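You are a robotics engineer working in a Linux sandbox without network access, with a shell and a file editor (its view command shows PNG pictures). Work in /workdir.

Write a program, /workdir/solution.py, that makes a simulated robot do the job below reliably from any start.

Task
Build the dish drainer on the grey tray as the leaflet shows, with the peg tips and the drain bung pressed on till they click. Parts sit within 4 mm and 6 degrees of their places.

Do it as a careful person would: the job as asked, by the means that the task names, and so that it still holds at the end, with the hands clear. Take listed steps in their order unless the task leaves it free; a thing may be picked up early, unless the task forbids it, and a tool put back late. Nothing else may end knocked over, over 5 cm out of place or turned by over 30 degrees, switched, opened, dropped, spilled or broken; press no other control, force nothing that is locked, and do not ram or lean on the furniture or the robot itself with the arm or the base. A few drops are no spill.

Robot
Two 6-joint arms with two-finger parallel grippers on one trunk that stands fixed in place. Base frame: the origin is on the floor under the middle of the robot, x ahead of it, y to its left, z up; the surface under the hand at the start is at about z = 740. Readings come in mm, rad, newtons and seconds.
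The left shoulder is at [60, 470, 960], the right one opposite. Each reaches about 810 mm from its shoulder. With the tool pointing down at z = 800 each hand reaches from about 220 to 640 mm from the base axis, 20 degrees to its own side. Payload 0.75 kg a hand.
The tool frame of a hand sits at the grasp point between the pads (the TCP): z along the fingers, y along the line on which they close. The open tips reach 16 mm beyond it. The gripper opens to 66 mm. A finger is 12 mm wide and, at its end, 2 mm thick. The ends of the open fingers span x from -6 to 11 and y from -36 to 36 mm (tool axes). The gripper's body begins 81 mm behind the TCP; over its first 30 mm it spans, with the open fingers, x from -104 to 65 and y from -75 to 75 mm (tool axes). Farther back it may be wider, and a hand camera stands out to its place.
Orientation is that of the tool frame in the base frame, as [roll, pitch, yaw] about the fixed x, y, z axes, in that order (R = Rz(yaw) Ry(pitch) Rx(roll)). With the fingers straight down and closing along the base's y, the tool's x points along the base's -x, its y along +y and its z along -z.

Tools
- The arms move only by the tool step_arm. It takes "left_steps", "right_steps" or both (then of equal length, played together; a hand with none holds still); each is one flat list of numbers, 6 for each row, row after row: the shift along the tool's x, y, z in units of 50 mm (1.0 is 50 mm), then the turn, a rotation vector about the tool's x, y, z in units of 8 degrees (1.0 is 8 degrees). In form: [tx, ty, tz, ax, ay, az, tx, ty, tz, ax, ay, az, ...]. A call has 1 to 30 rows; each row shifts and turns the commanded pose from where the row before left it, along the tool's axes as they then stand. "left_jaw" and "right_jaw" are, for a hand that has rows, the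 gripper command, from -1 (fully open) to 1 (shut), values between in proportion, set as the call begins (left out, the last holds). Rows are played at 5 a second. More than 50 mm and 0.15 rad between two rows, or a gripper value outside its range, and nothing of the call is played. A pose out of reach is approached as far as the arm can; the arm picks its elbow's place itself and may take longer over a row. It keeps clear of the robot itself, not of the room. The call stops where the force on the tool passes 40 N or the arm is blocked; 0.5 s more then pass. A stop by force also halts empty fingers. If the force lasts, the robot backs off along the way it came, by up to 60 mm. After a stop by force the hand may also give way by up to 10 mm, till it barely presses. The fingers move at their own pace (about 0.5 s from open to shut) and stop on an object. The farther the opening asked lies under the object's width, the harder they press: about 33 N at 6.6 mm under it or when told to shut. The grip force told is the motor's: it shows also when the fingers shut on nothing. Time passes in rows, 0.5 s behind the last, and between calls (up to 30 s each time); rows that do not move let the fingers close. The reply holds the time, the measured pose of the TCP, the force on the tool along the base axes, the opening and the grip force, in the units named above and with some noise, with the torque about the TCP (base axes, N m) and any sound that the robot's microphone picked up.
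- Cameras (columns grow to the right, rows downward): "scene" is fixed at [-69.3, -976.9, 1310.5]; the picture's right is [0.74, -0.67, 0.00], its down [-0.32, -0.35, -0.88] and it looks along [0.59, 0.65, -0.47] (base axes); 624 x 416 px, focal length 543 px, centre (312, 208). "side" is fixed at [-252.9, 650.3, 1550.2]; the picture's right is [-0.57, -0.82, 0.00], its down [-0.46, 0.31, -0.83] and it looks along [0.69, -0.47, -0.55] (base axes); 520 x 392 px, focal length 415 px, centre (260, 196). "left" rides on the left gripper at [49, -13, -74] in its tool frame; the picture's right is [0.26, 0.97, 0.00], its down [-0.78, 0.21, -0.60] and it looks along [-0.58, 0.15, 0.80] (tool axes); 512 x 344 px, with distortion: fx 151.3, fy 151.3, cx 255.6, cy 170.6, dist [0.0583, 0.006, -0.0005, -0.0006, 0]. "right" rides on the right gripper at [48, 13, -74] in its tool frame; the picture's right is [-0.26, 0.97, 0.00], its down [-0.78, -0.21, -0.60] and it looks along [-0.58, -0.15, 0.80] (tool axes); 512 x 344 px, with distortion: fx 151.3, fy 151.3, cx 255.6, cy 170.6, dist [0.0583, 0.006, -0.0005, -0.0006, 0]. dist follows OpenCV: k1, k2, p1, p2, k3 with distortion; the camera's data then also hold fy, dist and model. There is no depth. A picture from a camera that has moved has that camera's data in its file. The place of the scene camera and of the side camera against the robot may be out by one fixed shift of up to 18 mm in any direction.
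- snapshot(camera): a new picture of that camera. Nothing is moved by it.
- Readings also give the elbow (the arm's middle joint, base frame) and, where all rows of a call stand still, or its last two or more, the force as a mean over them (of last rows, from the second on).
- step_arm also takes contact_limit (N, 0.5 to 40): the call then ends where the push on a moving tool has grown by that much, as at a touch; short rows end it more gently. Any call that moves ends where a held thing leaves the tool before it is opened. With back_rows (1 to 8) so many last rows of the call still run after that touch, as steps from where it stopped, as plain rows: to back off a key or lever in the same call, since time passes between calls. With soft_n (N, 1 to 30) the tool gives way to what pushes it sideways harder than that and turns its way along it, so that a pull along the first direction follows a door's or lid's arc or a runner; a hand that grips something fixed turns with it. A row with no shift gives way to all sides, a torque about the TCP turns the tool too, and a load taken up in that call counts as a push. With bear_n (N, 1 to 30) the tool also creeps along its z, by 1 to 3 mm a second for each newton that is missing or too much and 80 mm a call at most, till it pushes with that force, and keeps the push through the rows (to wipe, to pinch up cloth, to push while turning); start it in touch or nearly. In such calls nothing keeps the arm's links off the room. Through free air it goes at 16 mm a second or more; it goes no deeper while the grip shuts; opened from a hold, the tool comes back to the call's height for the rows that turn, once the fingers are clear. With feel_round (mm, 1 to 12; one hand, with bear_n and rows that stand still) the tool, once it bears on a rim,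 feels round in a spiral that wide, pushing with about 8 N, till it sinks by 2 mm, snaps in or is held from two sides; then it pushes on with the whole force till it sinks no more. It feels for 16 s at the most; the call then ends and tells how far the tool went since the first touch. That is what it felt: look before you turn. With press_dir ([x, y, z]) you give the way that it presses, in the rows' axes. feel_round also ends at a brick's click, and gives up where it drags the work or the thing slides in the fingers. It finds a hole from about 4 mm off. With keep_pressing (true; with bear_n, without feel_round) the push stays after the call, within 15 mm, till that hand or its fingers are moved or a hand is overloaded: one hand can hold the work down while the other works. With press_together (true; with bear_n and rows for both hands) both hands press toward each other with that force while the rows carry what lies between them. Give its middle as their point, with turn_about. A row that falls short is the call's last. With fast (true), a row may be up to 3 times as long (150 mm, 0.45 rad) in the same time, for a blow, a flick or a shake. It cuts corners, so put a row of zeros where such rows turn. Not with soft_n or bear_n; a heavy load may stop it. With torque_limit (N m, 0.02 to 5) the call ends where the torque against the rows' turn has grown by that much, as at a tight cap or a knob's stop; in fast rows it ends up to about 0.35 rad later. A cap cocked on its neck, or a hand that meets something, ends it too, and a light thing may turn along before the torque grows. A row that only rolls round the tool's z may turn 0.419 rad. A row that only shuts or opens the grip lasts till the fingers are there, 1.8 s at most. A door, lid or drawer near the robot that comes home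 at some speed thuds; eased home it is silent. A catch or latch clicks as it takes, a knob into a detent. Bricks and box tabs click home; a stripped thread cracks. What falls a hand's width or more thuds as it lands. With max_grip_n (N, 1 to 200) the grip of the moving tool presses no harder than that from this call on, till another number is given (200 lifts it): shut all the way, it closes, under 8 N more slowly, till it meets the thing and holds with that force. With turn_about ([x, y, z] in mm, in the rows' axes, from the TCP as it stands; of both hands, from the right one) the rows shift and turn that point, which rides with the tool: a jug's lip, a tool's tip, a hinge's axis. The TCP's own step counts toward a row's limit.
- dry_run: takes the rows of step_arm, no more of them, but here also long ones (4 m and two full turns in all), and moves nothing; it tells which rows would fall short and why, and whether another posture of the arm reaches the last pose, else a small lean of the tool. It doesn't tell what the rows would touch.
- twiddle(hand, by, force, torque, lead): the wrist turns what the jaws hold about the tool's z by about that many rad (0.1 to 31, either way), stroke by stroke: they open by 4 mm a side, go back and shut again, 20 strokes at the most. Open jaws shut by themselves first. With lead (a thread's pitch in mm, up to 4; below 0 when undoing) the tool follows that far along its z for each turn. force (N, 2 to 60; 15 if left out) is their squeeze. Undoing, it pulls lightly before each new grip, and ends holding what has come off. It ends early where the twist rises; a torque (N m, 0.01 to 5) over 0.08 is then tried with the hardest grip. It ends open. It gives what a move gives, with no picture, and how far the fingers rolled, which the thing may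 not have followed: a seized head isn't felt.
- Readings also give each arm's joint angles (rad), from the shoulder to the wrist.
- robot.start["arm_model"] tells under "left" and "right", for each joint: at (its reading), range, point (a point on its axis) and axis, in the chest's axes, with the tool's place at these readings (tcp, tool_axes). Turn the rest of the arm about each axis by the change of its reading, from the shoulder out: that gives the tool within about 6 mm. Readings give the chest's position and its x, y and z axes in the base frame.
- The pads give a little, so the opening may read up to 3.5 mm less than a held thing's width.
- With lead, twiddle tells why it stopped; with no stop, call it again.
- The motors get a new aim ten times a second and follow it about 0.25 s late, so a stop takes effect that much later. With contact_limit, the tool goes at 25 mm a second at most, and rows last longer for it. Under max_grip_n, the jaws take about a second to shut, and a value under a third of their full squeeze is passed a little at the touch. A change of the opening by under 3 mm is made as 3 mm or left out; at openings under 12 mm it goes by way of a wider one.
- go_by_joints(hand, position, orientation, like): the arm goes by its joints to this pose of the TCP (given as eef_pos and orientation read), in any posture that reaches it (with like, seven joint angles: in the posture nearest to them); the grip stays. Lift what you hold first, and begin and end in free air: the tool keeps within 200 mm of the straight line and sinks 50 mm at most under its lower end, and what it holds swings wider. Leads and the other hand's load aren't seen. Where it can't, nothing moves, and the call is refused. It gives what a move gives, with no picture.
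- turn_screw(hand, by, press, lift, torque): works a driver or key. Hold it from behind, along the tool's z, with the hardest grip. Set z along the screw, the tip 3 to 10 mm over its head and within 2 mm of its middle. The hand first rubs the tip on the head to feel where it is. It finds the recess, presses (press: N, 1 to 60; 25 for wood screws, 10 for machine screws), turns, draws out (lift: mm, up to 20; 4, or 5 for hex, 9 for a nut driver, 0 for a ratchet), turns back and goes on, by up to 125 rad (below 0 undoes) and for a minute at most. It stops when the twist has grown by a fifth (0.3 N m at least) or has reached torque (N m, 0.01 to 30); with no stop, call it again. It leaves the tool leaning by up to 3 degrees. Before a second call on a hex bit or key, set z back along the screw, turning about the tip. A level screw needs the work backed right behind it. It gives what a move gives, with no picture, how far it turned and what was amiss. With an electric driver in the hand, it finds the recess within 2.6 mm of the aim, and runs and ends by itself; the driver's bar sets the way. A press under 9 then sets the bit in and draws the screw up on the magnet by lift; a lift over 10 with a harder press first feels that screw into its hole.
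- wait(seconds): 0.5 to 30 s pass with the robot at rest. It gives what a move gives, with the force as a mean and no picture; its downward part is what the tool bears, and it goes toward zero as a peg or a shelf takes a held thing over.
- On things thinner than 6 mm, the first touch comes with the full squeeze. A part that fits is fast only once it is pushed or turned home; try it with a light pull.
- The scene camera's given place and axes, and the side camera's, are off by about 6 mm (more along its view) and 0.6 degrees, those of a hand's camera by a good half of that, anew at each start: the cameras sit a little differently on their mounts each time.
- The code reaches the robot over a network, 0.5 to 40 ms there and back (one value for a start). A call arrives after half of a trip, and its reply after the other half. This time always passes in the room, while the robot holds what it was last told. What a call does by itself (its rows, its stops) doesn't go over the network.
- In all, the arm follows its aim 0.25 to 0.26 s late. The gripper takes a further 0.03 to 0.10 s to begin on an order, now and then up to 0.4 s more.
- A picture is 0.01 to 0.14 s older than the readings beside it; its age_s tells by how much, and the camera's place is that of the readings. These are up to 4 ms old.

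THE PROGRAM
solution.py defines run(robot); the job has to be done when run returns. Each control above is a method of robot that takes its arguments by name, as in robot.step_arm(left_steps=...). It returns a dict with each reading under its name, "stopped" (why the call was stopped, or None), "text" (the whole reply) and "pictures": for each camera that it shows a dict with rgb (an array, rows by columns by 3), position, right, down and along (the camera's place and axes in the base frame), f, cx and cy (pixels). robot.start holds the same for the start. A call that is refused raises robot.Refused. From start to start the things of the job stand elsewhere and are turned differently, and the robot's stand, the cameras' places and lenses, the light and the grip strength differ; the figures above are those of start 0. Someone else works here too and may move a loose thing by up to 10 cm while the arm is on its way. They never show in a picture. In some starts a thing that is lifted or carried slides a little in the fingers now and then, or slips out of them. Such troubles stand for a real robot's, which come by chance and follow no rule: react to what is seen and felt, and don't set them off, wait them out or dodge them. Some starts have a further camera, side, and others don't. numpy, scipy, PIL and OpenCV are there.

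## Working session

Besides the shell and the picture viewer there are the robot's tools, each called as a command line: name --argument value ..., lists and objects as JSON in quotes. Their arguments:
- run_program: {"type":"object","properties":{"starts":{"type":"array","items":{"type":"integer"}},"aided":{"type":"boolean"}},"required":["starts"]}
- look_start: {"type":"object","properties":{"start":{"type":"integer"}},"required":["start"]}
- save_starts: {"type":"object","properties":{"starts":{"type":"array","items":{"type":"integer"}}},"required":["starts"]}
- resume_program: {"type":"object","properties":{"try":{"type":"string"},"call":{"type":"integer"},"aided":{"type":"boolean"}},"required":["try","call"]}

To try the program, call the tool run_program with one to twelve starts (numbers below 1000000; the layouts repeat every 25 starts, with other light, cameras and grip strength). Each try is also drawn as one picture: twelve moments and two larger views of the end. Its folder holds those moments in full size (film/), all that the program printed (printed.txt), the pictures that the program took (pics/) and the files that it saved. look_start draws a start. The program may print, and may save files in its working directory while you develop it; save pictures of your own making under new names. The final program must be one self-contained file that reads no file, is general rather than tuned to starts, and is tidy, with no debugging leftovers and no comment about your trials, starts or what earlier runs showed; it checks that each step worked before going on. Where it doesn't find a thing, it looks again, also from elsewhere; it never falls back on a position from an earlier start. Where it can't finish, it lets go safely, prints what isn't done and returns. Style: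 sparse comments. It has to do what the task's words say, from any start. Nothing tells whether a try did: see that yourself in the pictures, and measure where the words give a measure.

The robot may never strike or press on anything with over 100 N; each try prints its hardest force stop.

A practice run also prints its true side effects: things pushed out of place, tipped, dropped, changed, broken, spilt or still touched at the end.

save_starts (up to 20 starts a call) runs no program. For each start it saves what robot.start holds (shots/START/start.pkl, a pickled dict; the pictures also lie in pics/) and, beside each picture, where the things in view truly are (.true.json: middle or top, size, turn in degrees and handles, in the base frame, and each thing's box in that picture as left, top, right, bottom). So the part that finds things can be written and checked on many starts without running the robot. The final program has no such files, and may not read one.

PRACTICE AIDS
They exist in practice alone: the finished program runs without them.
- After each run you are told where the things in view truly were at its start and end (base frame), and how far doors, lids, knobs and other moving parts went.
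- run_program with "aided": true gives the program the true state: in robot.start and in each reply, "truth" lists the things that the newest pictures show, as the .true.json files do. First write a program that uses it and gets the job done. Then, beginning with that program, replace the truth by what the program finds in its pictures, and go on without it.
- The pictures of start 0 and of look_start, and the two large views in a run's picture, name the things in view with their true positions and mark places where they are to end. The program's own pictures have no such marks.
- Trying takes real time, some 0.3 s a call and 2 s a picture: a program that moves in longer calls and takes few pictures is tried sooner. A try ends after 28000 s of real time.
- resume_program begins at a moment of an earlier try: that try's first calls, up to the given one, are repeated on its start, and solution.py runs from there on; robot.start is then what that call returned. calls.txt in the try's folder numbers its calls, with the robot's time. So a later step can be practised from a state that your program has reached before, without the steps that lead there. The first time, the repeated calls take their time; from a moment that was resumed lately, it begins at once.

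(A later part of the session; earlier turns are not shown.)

```bash
cd /workdir; wc -l dev/src/*; cat dev/src/g_wires.py
```

```text
    85 dev/src/a_math.py
   253 dev/src/b_shapes.py
   394 dev/src/c_vision.py
    80 dev/src/d_links.py
   101 dev/src/e_find.py
   175 dev/src/f_arm.py
    31 dev/src/g_solid.py
   132 dev/src/g_wires.py
   243 dev/src/h_world.py
   354 dev/src/i_plan.py
   272 dev/src/j_moves.py
   481 dev/src/k_job.py
  2601 total
HALF_WIDTHS = 1.2 * 1.75 ** np.arange(4)  # of the wire in a picture, in pixels


def centre_line(kind, count):
    """Evenly spread points along a chain of rods, and its direction at each."""
    rods = SHAPES[kind].rods
    ends = np.vstack([rods[:, :3], rods[-1, 3:6]])
    way = np.r_[0, np.cumsum(norm(np.diff(ends, axis=0)))]
    stops = np.array([np.interp(np.linspace(0, way[-1], count + 1), way, column) for column in ends.T], np.float32).T
    return (stops[1:] + stops[:-1]) / 2, unit(np.diff(stops, axis=0))


HOOP_LINE, HOOP_RUN = centre_line('hoop', 28)


def ridges(view):
    """For each width, for each of eight bearings and their best, from 0 to 255: how much a pixel is like the middle of a lone wire."""
    grid = np.float32(np.dstack(np.meshgrid(*map(np.arange, view.clear.shape[::-1]))))

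    def beside(image, shift):
        return [cv2.remap(image, grid + np.float32(side * shift), None, cv2.INTER_LINEAR, borderMode=cv2.BORDER_REPLICATE) for side in (1, -1)]

    stack = []
    for half in HALF_WIDTHS:
        soft, layers = cv2.GaussianBlur(np.log(smoothed(view) + 40) @ CHROMA.astype(np.float32), (0, 0), 0.4 * half), []
        for along, across in about(2, np.arange(8) * -np.pi / 8)[:, :2, :2]:
            ridge = np.sqrt(np.maximum(dot(*(soft - side for side in beside(soft, (1.3 * half + 1) * across))), 0))
            ridge = (ridge + np.minimum(*beside(ridge, (half + 1) * along))) / 2
            layers.append(ridge / np.hypot(ridge, 0.07))
        layers.append(np.max(layers, 0))
        busy, area = (cv2.GaussianBlur(np.float32(image * view.clear), (0, 0), 2 * half + 4) for image in (layers[-1], 1))
        stack.append(np.uint8(255 * np.clip(2 - 2.5 * busy / (area + 0.05), 0, 1) * layers))
    return np.array(stack)


def margins(view, balls):
    """How far each pixel is from what is struck out, or covered by the balls."""
    clear, seen = view.clear.copy(), carry(inv(view.camera.T), balls[:, :3])
    for pixel, depth, radius in zip(view.project(seen).clip(-999, 999).astype(int).tolist(), seen[:, 2], balls[:, 3]):
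        if depth > 20:
            cv2.circle(clear, pixel, int(radius * view.focal[0] / depth), 0, -1)
    return cv2.distanceTransform(clear, cv2.DIST_L2, 3)


def climb(T, score, step, random):
    """Nudges hoops at random for as long as that raises their scores; returns them, the best first."""
    values = score(T)
    for _ in range(25):
        shift, turn = random.normal(size=(2, len(T), 3)) * step * random.random((len(T), 1))
        tried = pose(shift) @ T @ spin(turn / 40, HOOP_LINE.mean(0))
        new = score(tried)
        T, values = np.where((new > values)[:, None, None], tried, T), np.maximum(new, values)
    return T[np.argsort(-values)]


class Wires:
    """Where some frozen views agree on a wire that no known thing explains. A fallen hoop is sought in it, in any pose."""

    def __init__(self, views, known, table):
        trays = [t for t in known if t.kind == 'tray']
        self.others = Solid(known + [table] + [placed('rim', t.T) for t in trays])
        self.blocks = [placed(t.kind, t.T, -0.5) for t in known if t.shape.hulls]
        balls = Solid([t for t in known if t.kind in SLENDER] + [placed('tray walls', t.T) for t in trays]).probes
        self.views = [(view, margins(view, balls), ridges(view)) for view in views]

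    def evidence(self, points, run=None):
        """From 0 to 1 at each point: how plainly a wire passes through it, in that direction or in any."""
        total, weights = np.zeros((2,) + points.shape[:-1], np.float32)
        for view, room, stack in self.views:
            back = np.float32(inv(view.camera.T))
            seen = carry(back, points)
            pixels, half, bearing = view.project(seen), WIRE * view.focal[0] / np.maximum(seen[..., 2], 1), 8
            x, y = (np.clip(pixels[..., i] + 0.5, 0, room.shape[1 - i] - 1).astype(int) for i in (0, 1))
            weight = (room[y, x] > np.maximum(1.3 * half - 2, 0)) * (seen[..., 2] > 35) * np.minimum(half / 2, 1) ** 2
            low = (weight > 0) & (points[..., 2] < MAT_Z + 30)
            weight[low] *= ~hidden(view.camera.T[:3, 3], points[low], self.blocks)
            if run is not None:
                step = view.project(carry(back, points + run)) - pixels
                bearing = np.round(np.arctan2(step[..., 1], step[..., 0]) / np.pi * 8).astype(int) % 8
                weight *= np.minimum(1.5 * WIRE * norm(step) / half, 1)
            total += weight * stack[np.searchsorted(HALF_WIDTHS[:-1] * 1.32, half), bearing, y, x]
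            weights += weight
        return (total / 255 + 0.25) / (weights + 1)

    def gaps(self, points):
        return self.others.distance(points.reshape(-1, 3)).reshape(points.shape[:-1]) - WIRE

    def shown(self, T):
        return self.evidence(carry(np.float32(T), HOOP_LINE), HOOP_RUN @ np.swapaxes(np.float32(T)[..., :3, :3], -1, -2)).mean(-1) ** 2

    def support(self, T):
        """How plainly hoops show at these poses; less if they would cut into something, or topple."""
        points = carry(T, HOOP_LINE)
        levers = (points - points.mean(-2, keepdims=True))[..., :2] @ about(2, np.arange(8) * FULL / 8)[:, 0, :2].T
        gaps = self.gaps(points)
        fall = (gaps[..., None] + 0.7 * np.maximum(levers, 0)).min(-2).max(-1)
        return self.shown(T) * np.exp(-(np.maximum(-2 - gaps, 0).sum(-1) + np.clip(fall - 4, 0, 25)) / 40)

    def seek(self, low, high, random, cell=3):
        """The likeliest pose of a hoop between two corners, and its support."""
        grid = np.moveaxis(np.mgrid[low[0]:high[0]:cell, low[1]:high[1]:cell, low[2]:high[2]:cell], 0, -1).astype(np.float32)
        sharp = np.array([self.evidence(slab) * np.clip(self.gaps(slab) / 4 + 1.5, 0, 1) for slab in grid])
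        wide = ndimage.gaussian_filter(ndimage.maximum_filter(sharp, 3), 1)

        def along(field):
            def score(T):
                cells = ((carry(np.float32(T), HOOP_LINE) - low) / cell + 0.5).astype(int).clip(0, np.subtract(field.shape, 1))
                return field[tuple(cells.T)].mean(0)
            return score

        share, count = sharp.ravel().astype(float) ** 8 + 1e-12, 200000
        T = pose(turn=Rotation.random(count, random_state=random).as_rotvec())
        T[:, :3, 3] = random.choice(grid.reshape(-1, 3), count, p=share / share.sum()) - dot(T[:, :3, :3], random.choice(HOOP_LINE, count)[:, None])
        for score, step, keep in ((along(wide), 5, 4000), (along(wide), 2.5, 2000), (along(sharp), 2, 1000), (self.support, 2, 150), (self.support, 1, 40)):
            T = T[np.argsort(-score(T))[:3 * keep]]
            unlike = np.unique((carry(T, HOOP_LINE[::9]).reshape(len(T), -1) / (3 * step)).round(), axis=0, return_index=True)[1]
            T = climb(T[np.sort(unlike)[:keep]], score, step, random)
        return T[0], self.support(T[0])

    def settled(self, start, random):
        """The nearest pose in which a hoop rests on what is under it. One with a foot in a hole is left as it is."""
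        probes = SHAPES['hoop'].probes[:, :3]
        before = carry(start, probes)

        def ease(T):
            points = carry(T, probes)
            return -(dot(points - before, points - before) + 14 * points[..., 2]).mean(-1) - 20 * np.minimum(self.gaps(points), 0).min(-1) ** 2

        T = np.array([start] * 30)
        for step in (2, 1, 0.5, 0.3) if self.gaps(before).min() > -5 else ():
            T = climb(T[np.arange(30) % 3], ease, step, random)
        return T[0]
```

```bash
cd /workdir; cat dev/src/h_world.py
```

```text
DOWN = pose(turn=EY * np.pi)
LOOSE = {'cup': 1, 'strainer': 1, 'peg rail': 1, 'hoop rail': 2, 'tip': 3, 'bung': 1}
SEARCH_LOW, SEARCH_HIGH = np.array([-360, -860]), np.array([190, 230])


def hand_pose(place, yaw=0, lean=0, toward=0):
    """The tool pointing down, turned by yaw and then leaning its tip toward a bearing; in degrees."""
    axis = np.array([np.sin(toward * DEG), -np.cos(toward * DEG), 0])
    return pose(place, axis * lean * DEG) @ pose(turn=EZ * yaw * DEG) @ DOWN


def middle(thing):
    return carry(thing.T, thing.shape.middle)


def may_roll(thing):
    return thing.kind in ROUND and abs(thing.T[2, 2]) < 0.5


def spine(kind):
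    """Points well inside a thing."""
    if kind == 'hoop':
        return np.array([(0, 0, HOOP_TOP)] + [(x, 0, z) for x in (-HOOP_HALF, HOOP_HALF) for z in (28, 45, 62)])
    return SHAPES[kind].middle + np.linspace(-70, 70, 5)[:, None] * EX * ('rail' in kind)


def clearance(others, kind, T):
    """How far the inside of a thing at that pose is from the others; a hoop's wire may cross something at one point."""
    return np.sort(others.distance(carry(T, spine(kind))))[int(kind == 'hoop')]


def held_up(others, kind, T, slack=0):
    """If a slender thing touches something else with more than its foot."""
    probes = SHAPES[kind].probes[SHAPES[kind].probes[:, 2] > 17]
    return (others.distance(carry(T, probes[:, :3])) - probes[:, 3] - probes[:, 2] / 14).min() < slack


def inside(T, points, low, high):
    """How far inside a rectangle of a level frame the points lie."""
    local = (points[..., :2] - T[:2, 3]) @ T[:2, :2]
    return np.minimum(local - low, high - local).min(-1)


class World(Chart):
    """The map of the robot, the bench and the parts."""

    def __init__(self, robot):
        super().__init__()
        self.robot, self.arms, self.sockets, self.handled, self.clicks = robot, [], [], set(), 0
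        self.left, self.right = self.arms = [Arm(self, hand) for hand in ('left', 'right')]
        self.mat = Thing(self, 'mat', None, pose(), np.ones(6))
        self.holder = Thing(self, 'holder', self.mat, pose(), [0.7, 0.7, 0.1, 0.0005, 0.0005, 0.003])
        for kind, slots in (('hoop', HOOP_SLOTS), ('peg', PEG_SLOTS)):
            for T in slots:
                Thing(self, kind, self.holder, T, [0.5, 0.5, 0.2, 0.01, 0.01, 0.005])
                self.sockets.append((kind, self.holder, T))
        self.tray = self.tray_place = None

    def picture(self, camera):
        return self.robot.snapshot(camera=camera)['pictures'][camera]

    def call(self, tool, **arguments):
        reply = getattr(self.robot, tool)(**arguments)
        self.clicks += 'snap' in reply['text']
        for arm in self.arms:
            arm.read(reply)
        return reply

    def fit(self, view, things, *arguments, **options):
        """A rail's edges also match when it is rolled over or a hole out, so holes that should not be there count against it."""
        super().fit(view, things, *arguments, **options)
        for rail in [t for t in things if len(t.shape.blanks) and t.shown and t.parent is not self.tray]:
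            rail.match *= 0.45 if view.blots(rail, self.known([rail])) else 1

    def other(self, arm):
        return self.left if arm is self.right else self.right

    def parts(self, kind):
        return [thing for thing in self.things if thing.kind == kind]

    def family(self, things):
        """The things and all that rests on them."""
        carried = [t for t in self.things if t.parent in things and t not in things and not t.lost]
        return self.family(list(things) + carried) if carried else list(things)

    def known(self, without=()):
        """The loose things whose places are known."""
        found = self.family([self.mat] + [arm.held for arm in self.arms if arm.held])
        return [t for t in found[1:] if t not in without]

    def on_mat(self, points):
        return inside(self.mat.T, points, MAT_LOW, MAT_HIGH)

    def over_tray(self, points):
        return inside(self.tray.T, points, -TRAY_HALF, TRAY_HALF) > 0

    def find_bench(self, camera):
        """Places the mat and the packing block roughly, by a fixed camera."""
        picture = self.picture(camera)
        view = View(picture, SimpleNamespace(T=camera_pose(picture)))
        T = Mosaic([view], (100, -950), (850, 550), 5).seek('bench', *RESTS['bench'][0], MAT_Z, 1)[0][1]
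        self.mat.attach(None, T, [15, 15, 1, 0.0005, 0.0005, 0.015])

    def freeze(self, view):
        """A view to seek things in: what the known things explain is left out."""
        shown = self.visible(view, [self.mat] + self.known())
        return view.frozen(self.mat, np.vstack([view.trace(marks, inv(view.camera.T) @ t.T)[1] for t, marks in shown.items()]))

    def calibrate(self, arm, views, things):
        """Learns an arm's errors from pictures it has taken, and returns those that agree with the map, frozen."""
        now, agreed = arm.reading, []
        for view in views:
            arm.turn_to(view.reading)
            if self.register(view, things):
                agreed.append(view)
        frozen = []
        for view in agreed:
            arm.turn_to(view.reading)
            self.fit(view, things, spreads=(1.5, 1, 1), keep=False)
            frozen.append(self.freeze(view))
        arm.turn_to(now)
        return frozen

    def find_mount(self, arm, views):
        """Places the hand camera by the fingers, which stay sharp in the mean of its pictures."""
        view = copy.copy(views[0])
        view.rgb = sum(v.rgb / len(views) for v in views)
        return self.register(view, arm.fingers, good=1, least=0.55, tries=4)

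    def best_views(self, thing, views, T, count):
        """The views that show most of a thing at that pose, and how much of it each would show."""
        shown = [2 * view.trace(thing.shape.marks[::2], inv(view.camera.T) @ T)[3].sum() for view in views]
        return {views[i]: shown[i] for i in np.argsort(shown)[::-1][:count] if shown[i] > 4}

    def judge(self, thing, views, T, tilt=0, parent=None):
        """Fits a thing near a guessed pose, and tells how well it matches."""
        sigma = [2.5, 2.5, 0.3, 0.001, 0.001, 0.03] + np.array([7, 7, 22, 1, 1, 0.3]) * tilt
        back = inv((parent or self.mat).T)
        thing.attach(parent or self.mat, back @ T, sigma, carry(back @ T, thing.shape.middle))
        results, views = [], self.best_views(thing, views, T, 4)
        for view in views:
            moved = self.search(view, [thing], 700) if tilt and not results else None
            self.fit(view, [thing], moved, (3, 2, 1.5, 1))
            results.append(copy.copy(thing))
        dark = np.mean([view.darkness(thing) for view in views]) if thing.kind == 'bung' and views else 1
        return quality(results) * min(sum(result.shown for result in results) / (0.5 * sum(views.values()) + 1e-6), 1) * (0.4 + 0.6 * dark)

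    def guesses(self, kind, mosaic, others, propped=False):
        """Poses in which the mosaic may show a thing of that kind, the likeliest first, with a doubt for each."""
        if (kind, propped) not in mosaic.guesses:
            mosaic.guesses[kind, propped] = [
                [(score, 0.08 * (number > 0 or propped) + 0.04 * (height > 0), self.top_outward(kind, T))
                 for score, T in mosaic.seek(kind, rest, span, self.mat.T[2, 3] + height, 10, allowed) if score > 0]
                for number, (rest, span) in enumerate(PROPPED_PEGS if propped else RESTS[kind]) for height, allowed in self.floors(kind, mosaic.grid)]
        ranked = []
        for peaks in mosaic.guesses[kind, propped]:
            free = [peak for peak in peaks if clearance(others, kind, peak[2]) > 2 - 2 * propped
                    and (not propped or held_up(others, kind, peak[2], 4))]
            ranked += [(0.03 * rank + doubt * (1 + ('rail' in kind)) - score, doubt, T) for rank, (score, doubt, T) in enumerate(free)]
        return [entry[1:] for entry in sorted(ranked, key=lambda entry: entry[0])]

    def floors(self, kind, grid):
        """The heights at which things can lie, and where."""
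        on_table = (inside(self.mat.T, grid, (-305, -1200), (600, 1200)) > 0) & (kind not in ('tray', 'holder'))
        floors = [(0, self.on_mat(grid) > -15), (TABLE_Z - MAT_Z, on_table & (self.on_mat(grid) < 25))]
        if kind in self.handled:
            on_tray = self.over_tray(grid)
            floors += [(FLOOR, on_tray), (HOLDER_Z, inside(self.holder.T, grid, HOLDER_LOW, HOLDER_HIGH) > 0), (FLOOR + 22, on_tray)]
        return [(height, allowed) for height, allowed in floors if allowed.any()]

    def top_outward(self, kind, T):
        """A rail on its side is taken to have rolled off the mat."""
        flipped = 'rail' in kind and np.diff(self.on_mat(carry(T, np.outer([-20, 40], EZ))))[0] > 1
        return T @ spin(EX * np.pi, SHAPES[kind].middle) if flipped and T[2, 2] < 0.5 else T

    def postures(self, thing, views, T):
        """Out of all the ways a round thing can lean, the likeliest at the place of pose T, with a doubt for each."""
        point, views = carry(T, thing.shape.middle), self.best_views(thing, views, T, 3)
        shifts = np.mgrid[-6:7, -6:7, :1].reshape(3, -1).T * (1.2 + thing.shape.size / 30)
        found = []
        for (height, _), (rest, doubt) in itertools.product(self.floors(thing.kind, point[None]), LEANS[thing.kind]) if views else ():
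            T = pose((*point[:2], self.mat.T[2, 3] + height)) @ rest
            votes, shown = map(sum, zip(*(view.votes(thing.kind, T, shifts, 1.6) for view in views)))
            found.append((votes.max() / (shown + 3) - doubt / 2, doubt, pose(shifts[votes.argmax()]) @ T))
        chosen = []
        for _, doubt, T in sorted(found, key=lambda entry: -entry[0]):
            if len(chosen) < 7 and all(T[:3, 2] @ other[:3, 2] < 0.95 or norm(T[:3, 3] - other[:3, 3]) > 7 for _, other in chosen):
                chosen.append((doubt, T))
        return chosen

    def find_hoop(self, hoop, mosaic, wires):
        """Leaves a lost hoop where its wire shows best, or in a pair of free holes that agrees with that; returns how well it shows."""
        T, support = wires.seek(np.r_[mosaic.grid[0, 0], TABLE_Z], np.r_[mosaic.grid[-1, -1], MAT_Z + 130], self.random)
        local = inv(self.mat.T) @ wires.settled(T, self.random)
        hoop.attach(self.mat, local, [1.5, 1.5, 0.4, 0.01, 0.01, 0.02], carry(local, hoop.shape.middle))
        results = [(min(support / (0.3 * hoop.level), 0.8), self.save())]
        for T in [owner.T @ local for kind, owner, local in self.sockets if kind == 'hoop']:
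            if clearance(wires.others, 'hoop', T) > 0:
                score = self.judge(hoop, mosaic.views, T, 0.03)
                results.append((score * min(wires.shown(hoop.T) / (0.7 * support + 0.01), 1), self.save()))
        score, state = max(results, key=lambda result: result[0])
        self.restore(state)
        return score

    def find(self, thing, mosaic, enough=0.8):
        """Seeks a lost thing in all the ways it can lie, and leaves it where it matches best; returns how well."""
        known, results = self.known(self.family([thing])), []
        if thing.kind == 'hoop':
            return self.find_hoop(thing, mosaic, Wires(mosaic.views, known, placed('table', self.mat.T)))
        others = Solid(known + [placed('room', self.mat.T)] + [placed('rim', t.T) for t in known if t is self.tray])

        def weigh(doubt, T, tilt=0, parent=None):
            by_leaflet = thing.kind in SNAPPING and carry(inv(self.mat.T), T[:3, 3])[0] > 85
            score = self.judge(thing, mosaic.views, T, tilt, parent) - doubt - 0.2 * by_leaflet
            afloat = thing.kind == 'peg' and tilt > 0.1 and not held_up(others, thing.kind, thing.T)
            free = parent or clearance(others, thing.kind, thing.T) > 0 and not afloat
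            results.append((score * bool(free), thing.T, self.save()))

        def best():
            return max(results, key=lambda result: result[0])

        weigh(0, thing.T, 0.01, None if thing.parent is self.mat else thing.parent)
        for T in [owner.T @ local for kind, owner, local in self.sockets if kind == thing.kind]:
            if clearance(others, thing.kind, T) > 0:
                weigh(0.05, T, 0.03)
        for i, guess in enumerate(self.guesses(thing.kind, mosaic, others)[:10]):
            if i < 3 or best()[0] < 0.9:
                weigh(*guess)
        for guess in self.guesses(thing.kind, mosaic, others, True)[:40] if thing.kind == 'peg' and best()[0] < 0.9 else ():
            weigh(*guess, 0.12)
        places = []
        for _, T, _ in sorted(results, key=lambda result: -result[0]) if thing.kind not in ('tray', 'holder') else ():
            if len(places) < 3 and all(norm(carry(T, thing.shape.middle) - carry(other, thing.shape.middle)) > 15 for other in places):
                places.append(T)
                if best()[0] < 0.95:
                    weigh(0.04 + 0.06 * (thing.kind not in ROUND) + 0.06 * (T[2, 2] < 0.8), T, 0.2)
        for T in places:
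            for doubt, leaning in self.postures(thing, mosaic.views, T) if thing.kind in ROUND and best()[0] < enough else ():
                weigh(doubt, leaning, 0.08)
            enough = min(enough, 0.8)
        self.restore(best()[2])
        thing.loosen([1, 1, 0, 0, 0, 0.01])
        return best()[0]
```

```bash
cd /workdir; cat dev/src/j_moves.py
```

```text
SWEEPS = {'right': [((-176, -280, 240), 0, 0, 0), ((-86, -250, 210), 15, 15, 0), ((-86, -110, 230), 70, 25, 60),
                    ((-245, -200, 190), 30, 0, 0), ((-255, -400, 190), 0, 0, 0), ((-136, -380, 160), -80, 10, -60),
                    ((-250, -600, 190), -20, 0, 0), ((-46, -560, 190), 20, 15, 0), ((20, -700, 190), 0, 20, -10),
                    ((-190, -680, 160), 0, 15, -90)],
          'left': [((-176, 80, 250), 0, 0, 0), ((-96, 80, 230), -30, 25, -30), ((-226, 0, 210), -70, 10, -70),
                   ((-255, -60, 200), -10, 0, 0), ((-156, 170, 210), 50, 20, -20), ((-250, 130, 180), 0, 0, 0)]}
SQUEEZE = {'tip': 6, 'bung': 7, 'cup': 9}
SLIDE = [3, 0.3, 3, 0.02, 0.12, 0.02]
CREEP = np.array([0.1, 0.05, 0.1, 0.003, 0.015, 0.003])
TWIST, SWING = [0.3, 0.1, 0.3, 0.028, 0.035, 0.018], [5, 0.5, 5, 0.2, 0.3, 0.2]
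NUDGE = [3, 3, 0.3, 0.002, 0.002, 0.025]


def cell_for(thing):
    return 4 if thing.kind in ('tray', 'holder') else 2.5


class Setback(Exception):
    """A step did not work and is to be tried afresh."""


class Mover(Planner):
    """Single moves, looks and searches."""

    def checked(self, arm, reply):
        """Notices a lost load and a stopped move."""
        thing = arm.held
        if thing and arm.width < 0.4 * arm.grip.width:
            self.let_go(arm)
            thing.lost = True
            raise Setback(f'the {thing.kind} slipped out')
        if reply['stopped']:
            raise Setback('a move was stopped')

    def travel(self, arm, T, opening=None):
        for care in (1, 0.4, 0.1):
            path = self.route(arm, arm.links.solve(T), max(arm.width, opening or 0), care)
            if path:
                return self.checked(arm, arm.follow(path, opening))
        if T is arm.home or norm(arm.T[:3, 3] - arm.home[:3, 3]) < 60:
            raise Setback('no clear way')
        self.travel(arm, arm.home)
        self.travel(arm, T, opening)

    def glide(self, arm, T, step=12):
        self.checked(arm, arm.follow(arm.line(arm.T, T, step)))

    def jaws(self, arm, opening, force=200):
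        return arm.play(arm.aim[None], opening, max_grip_n=force)

    def park(self, arm):
        if norm(arm.T[:3, 3] - arm.home[:3, 3]) > 60:
            self.travel(arm, arm.home, None if arm.held else OPEN)

    def make_room(self, arm, point):
        """Parks the other arm if it is near the point."""
        other = self.other(arm)
        if np.sign(other.links.shoulder[1]) * (other.T[1, 3] - point[1]) < 330:
            self.park(other)

    def take_up(self, arm, thing, grip):
        """Enters in the map that the shut fingers hold the thing."""
        ideal, pinch = inv(grip.T), EZ * grip.depth
        local = inv(arm.T) @ thing.T @ nearest_turn(thing, arm.T @ ideal).T
        slide = pinch - carry(ideal @ inv(local), pinch)
        thing.attach(arm, pose(slide * [1, 0, 1]) @ ideal, [1, 0.6, 1, 0.03, 0.04, 0.03], pinch)
        arm.held, arm.grip, arm.misses, arm.setbacks = thing, grip, 0, 0
        self.handled.add(thing.kind)

    def let_go(self, arm):
        """Enters in the map that the held thing is loose again."""
        thing, arm.held = arm.held, None
        local, thing.shape = inv(self.mat.T) @ thing.T, SHAPES[thing.kind]
        thing.attach(self.mat, local, [1.5, 1.5, 1.5, 0.02, 0.02, 0.02], local[:3, 3])

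    def refit(self, view, thing, sigma, tries=1):
        """Fits a thing that may have shifted, with all on it: where it was, or farther off if that matches clearly better."""
        things, before = self.family([thing]), self.save()
        self.fit(view, things)
        plain, fitted, results = quality(things), self.save(), [(t.match, t.shown) for t in things]
        if plain > 0.9 and thing.parent not in self.arms:
            return
        self.restore(before)
        thing.loosen(sigma)
        if not self.register(view, things, 1.15, max(plain + 0.07, 0.66), tries + (plain < 0.8)):
            self.restore(fitted if plain > 0.55 else before)
            for t, result in zip(things, results):
                t.match, t.shown = result

    def amiss(self, thing, least, showing=0):
        """If enough of a thing and all on it should have shown in the last picture, and did not match."""
        things = self.family([thing])
        return sum(t.shown for t in things) >= showing and quality(things) < least

    def look(self, arm, *unsure):
        """Corrects the map by a new picture. Loose things that no longer match are sought nearby, or else noted as lost."""
        view = arm.snapshot()
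        self.tray.loosen([0.15, 0.15, 0, 0, 0, 0.0007])
        for thing in self.things:
            thing.match = thing.shown = 0
            if thing.parent in self.arms and thing.kind in SQUEEZE:
                thing.shape = squeezed(thing.kind, min(thing.parent.width / thing.parent.grip.width + 0.07, 1))
        known = [self.mat] + self.known(self.family(unsure))
        before = self.save()
        self.fit(view, known)
        odd = [t for t in known if t.parent is self.mat and self.amiss(t, 0.58, 14 + t.shape.size / 8)
               and norm(middle(t) - view.camera.T[:3, 3]) < 250 + t.shape.size / 2]
        if odd:
            self.restore(before)
            self.fit(view, [t for t in known if t not in self.family(odd)])
        for thing in odd + list(unsure):
            local = thing.local
            self.refit(view, thing, SLIDE if thing.parent in self.arms else NUDGE)
            if thing.kind == 'hoop rail' and thing.parent is self.mat and norm(offset(local, thing.local)[0]) > 7:
                thing.match = 0  # it was moved, and its row of holes could match in the wrong place
            if thing.parent in self.arms and thing.kind not in SNAPPING and self.amiss(thing, 0.55, 20):
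                self.refit(view, thing, SWING, 4)
        for thing in odd:
            thing.lost = self.amiss(thing, 0.35 if thing is self.holder else 0.5)
        return view

    def visit(self, arm, T):
        """Goes to a pose for a look; tells if it could."""
        if strain(arm, T) < NEVER and self.scene(arm).gap(loaded(arm, OPEN), T) > 15:
            try:
                self.travel(arm, T, None if arm.held else OPEN)
                return True
            except Setback:
                self.back_off(arm)
        return False

    def call_viewer(self, arm):
        """Brings the other hand up to watch the arm's load, since one camera cannot tell well how far off a thing is."""
        T = self.side_view(arm)
        return self.other(arm) if T is not None and self.visit(self.other(arm), T) else None

    def tour(self, arm, poses, look):
        """Goes to those poses that it can, and returns what look gives at each."""
        views = []
        for T in poses:
            T = arm.links.tool(arm.nearest(T))
            with contextlib.suppress(Setback):
                self.make_room(arm, T[:3, 3])
                if self.visit(arm, T):
                    views.append(look())
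        return views

    def sweep(self, arm, scatter, look):
        """Pictures of the arm's side of the mat."""
        jitter = scatter * self.random.normal(size=(len(SWEEPS[arm.hand]), 3))
        return self.tour(arm, [hand_pose(carry(self.mat.T, np.add(place, (20 * x, 40 * y, 0))), yaw + 40 * turn, lean, toward)
                               for (place, yaw, lean, toward), (x, y, turn) in zip(SWEEPS[arm.hand], jitter)], look)

    def views_of(self, point, distance, count, *unsure):
        """Frozen views of a point from different sides, taken by the arm that is best placed."""
        arm = min(self.arms, key=lambda arm: norm(point - arm.links.shoulder) + 120 * bool(arm.held))
        bearing = np.arctan2(*(point - arm.links.shoulder)[1::-1]) / DEG
        poses, scene, body = [], self.scene(), loaded(arm, OPEN)
        for turn in self.random.uniform(-15, 15) + np.array([0, -55, 55, -25, 25, -90, 90]):
            for lean, far in itertools.product((8, 25, 42), (0, 50, 100)):
                T = hand_pose(point, bearing + turn, lean, bearing + turn / 2) @ pose((-28, 0, -distance - far))
                if len(poses) < count and strain(arm, T) < 8 and scene.gap(body, T) > 20 and T[2, 3] > 800:
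                    poses.append(T)
                    break
        return self.tour(arm, poses, lambda: self.freeze(self.look(arm, *unsure)))

    def views_round(self, points, distance, count):
        """Frozen views of some points from as many different sides as the arms can reach."""
        centre, scene, offers, sights, chosen = points.mean(0), self.scene(), [], [], []
        for arm, _ in itertools.product(self.arms, range(500)):
            yaw, lean, toward, x, y, far = self.random.uniform((-120, 0, -180, -60, -1, 0.5), (120, 55, 180, 70, 1, 1.4))
            offers.append((arm, hand_pose(centre, yaw, lean, toward) @ pose((-x, y * distance, -far * distance))))
        offers = [(arm, T) for arm, T in offers if T[2, 3] > MAT_Z + 138 and strain(arm, T) < 10]
        worth = np.zeros(len(offers))
        for i, (arm, T) in enumerate(offers):
            mount = arm.camera.local
            seen = carry(inv(T @ mount), points)
            shown = arm.lens.contains(arm.lens.project(seen)) & ~hidden(0 * EZ, seen, hand_parts(OPEN, inv(mount), 3)[1:])
            sights.append(centre - (T @ mount)[:3, 3])
            worth[i] = shown.mean() * min((distance + 80) / norm(sights[i]), 1) ** 2 * (1 - strain(arm, T) / 30) / (1 + bool(arm.held))
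        while len(chosen) < count and worth.max(initial=0) > 0.02:
            i = worth.argmax()
            arm, T = offers[i]
            if scene.gap(loaded(arm, OPEN), T) > 25:
                chosen.append(offers[i])
                worth *= np.clip(norm(unit(np.array(sights)) - unit(sights[i])) / 0.6, 0.1, 1)
            worth[i] = 0
        return [view for arm in self.arms for view in self.tour(
            arm, sorted((T for owner, T in chosen if owner is arm), key=lambda T: arm.links.solve(T)[5]), lambda: self.freeze(self.look(arm)))]

    def confirm(self, thing, views):
        """Takes close pictures of where a lost thing seems to be, and tells if it is there."""
        point, thing.lost, hoop = middle(thing), True, thing.kind == 'hoop'
        close = self.views_round(carry(thing.T, HOOP_LINE), 110, 5) if hoop else self.views_of(point, 45 + 0.45 * thing.shape.size, 2)
        views += close
        reach = 25 + 0.7 * thing.shape.size
        mosaic = Mosaic(views if hoop else close, point - reach, point + reach, cell_for(thing))
        thing.lost = not close or self.find(thing, mosaic, 1.05 if thing.kind in SNAPPING else 0.85) < 0.66
        return not thing.lost

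    def search_in(self, thing, views, low, high, mosaic=None):
        """Seeks a lost thing in the views; what is small or not plain is checked from close by."""
        for _ in range(3):
            fitness = self.find(thing, mosaic or Mosaic(views, low, high, cell_for(thing)))
            thing.lost, mosaic = fitness < 0.85 or thing.kind in SNAPPING, None
            if not thing.lost or fitness < 0.3 or self.confirm(thing, views):
                break
        return not thing.lost

    def locate(self, thing):
        """Finds a lost thing: near where it was, or else anywhere."""
        point, reach = np.r_[middle(thing)[:2], MAT_Z + 55 * (thing.kind in SLENDER)], 130 + 0.6 * thing.shape.size
        if thing.kind == 'hoop':
            views = self.views_round(point + np.mgrid[-2:3, -2:3, -1:1].reshape(3, -1).T * 45, 170, 7)
        else:
            views = self.views_of(point, 130 + 0.2 * thing.shape.size, 3)
        if views and self.search_in(thing, views, point - reach, point + reach):
            return True
        for arm in self.arms:
            views += self.sweep(arm, 1, lambda: self.freeze(self.look(arm)))
        return self.search_in(thing, views, self.mat.T[:2, 3] + SEARCH_LOW, self.mat.T[:2, 3] + SEARCH_HIGH)

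    def back_off(self, arm):
        """Gets a hand out of touch after a mishap."""
        arm.anchor()
        if self.scene(arm).gap(loaded(arm, arm.width), arm.T) < 12:
            goal = raised(arm.T, 35) if arm.held else arm.T @ BACK
            arm.follow(arm.line(arm.T, arm.links.tool(arm.nearest(goal)), 10))
            arm.anchor()

    def get_bearings(self):
        """Learns the errors of both arms from the bench, and returns each hand's pictures of it."""
        for arm in self.arms:
            arm.anchor()
        cameras = [camera for camera in ('scene', 'side', 'scene') if camera in self.robot.start['pictures']]
        for attempt, camera in enumerate(cameras):
            self.find_bench(camera)
            pictures, agreed = {}, []
            for arm in self.arms:
                pictures[arm] = self.sweep(arm, min(attempt, 1), arm.snapshot)
                self.find_mount(arm, pictures[arm])
                agreed.append(self.calibrate(arm, pictures[arm], [self.mat, self.holder]))
            if min(map(len, agreed)) > 2:
                return pictures
        raise Setback('the mat was not found')

    def survey(self):
        """Finds the tray and all loose parts."""
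        pictures = self.get_bearings()

        def views(things):
            return [view for arm in self.arms for view in self.calibrate(arm, pictures[arm], things)]

        low, high = self.mat.T[:2, 3] + SEARCH_LOW, self.mat.T[:2, 3] + SEARCH_HIGH
        frozen = views([self.mat, self.holder])
        self.tray = self.unseen('tray')
        if self.search_in(self.tray, frozen, low, high) or self.locate(self.tray):
            self.tray.loosen([2, 2, 0, 0, 0, 0.01])
            frozen = views(self.family([self.mat]))
        self.tray_place, mosaic = self.tray.T, Mosaic(list(frozen), low, high)
        for kind, count in LOOSE.items():
            for _ in range(count):
                self.search_in(self.unseen(kind), frozen, low, high, mosaic)

    def unseen(self, kind):
        """A thing that is still to be found; the search begins at the middle of the mat."""
        thing = Thing(self, kind, self.mat, pose((-120, -350, 0)), np.ones(6))
        thing.lost = True
        return thing
```

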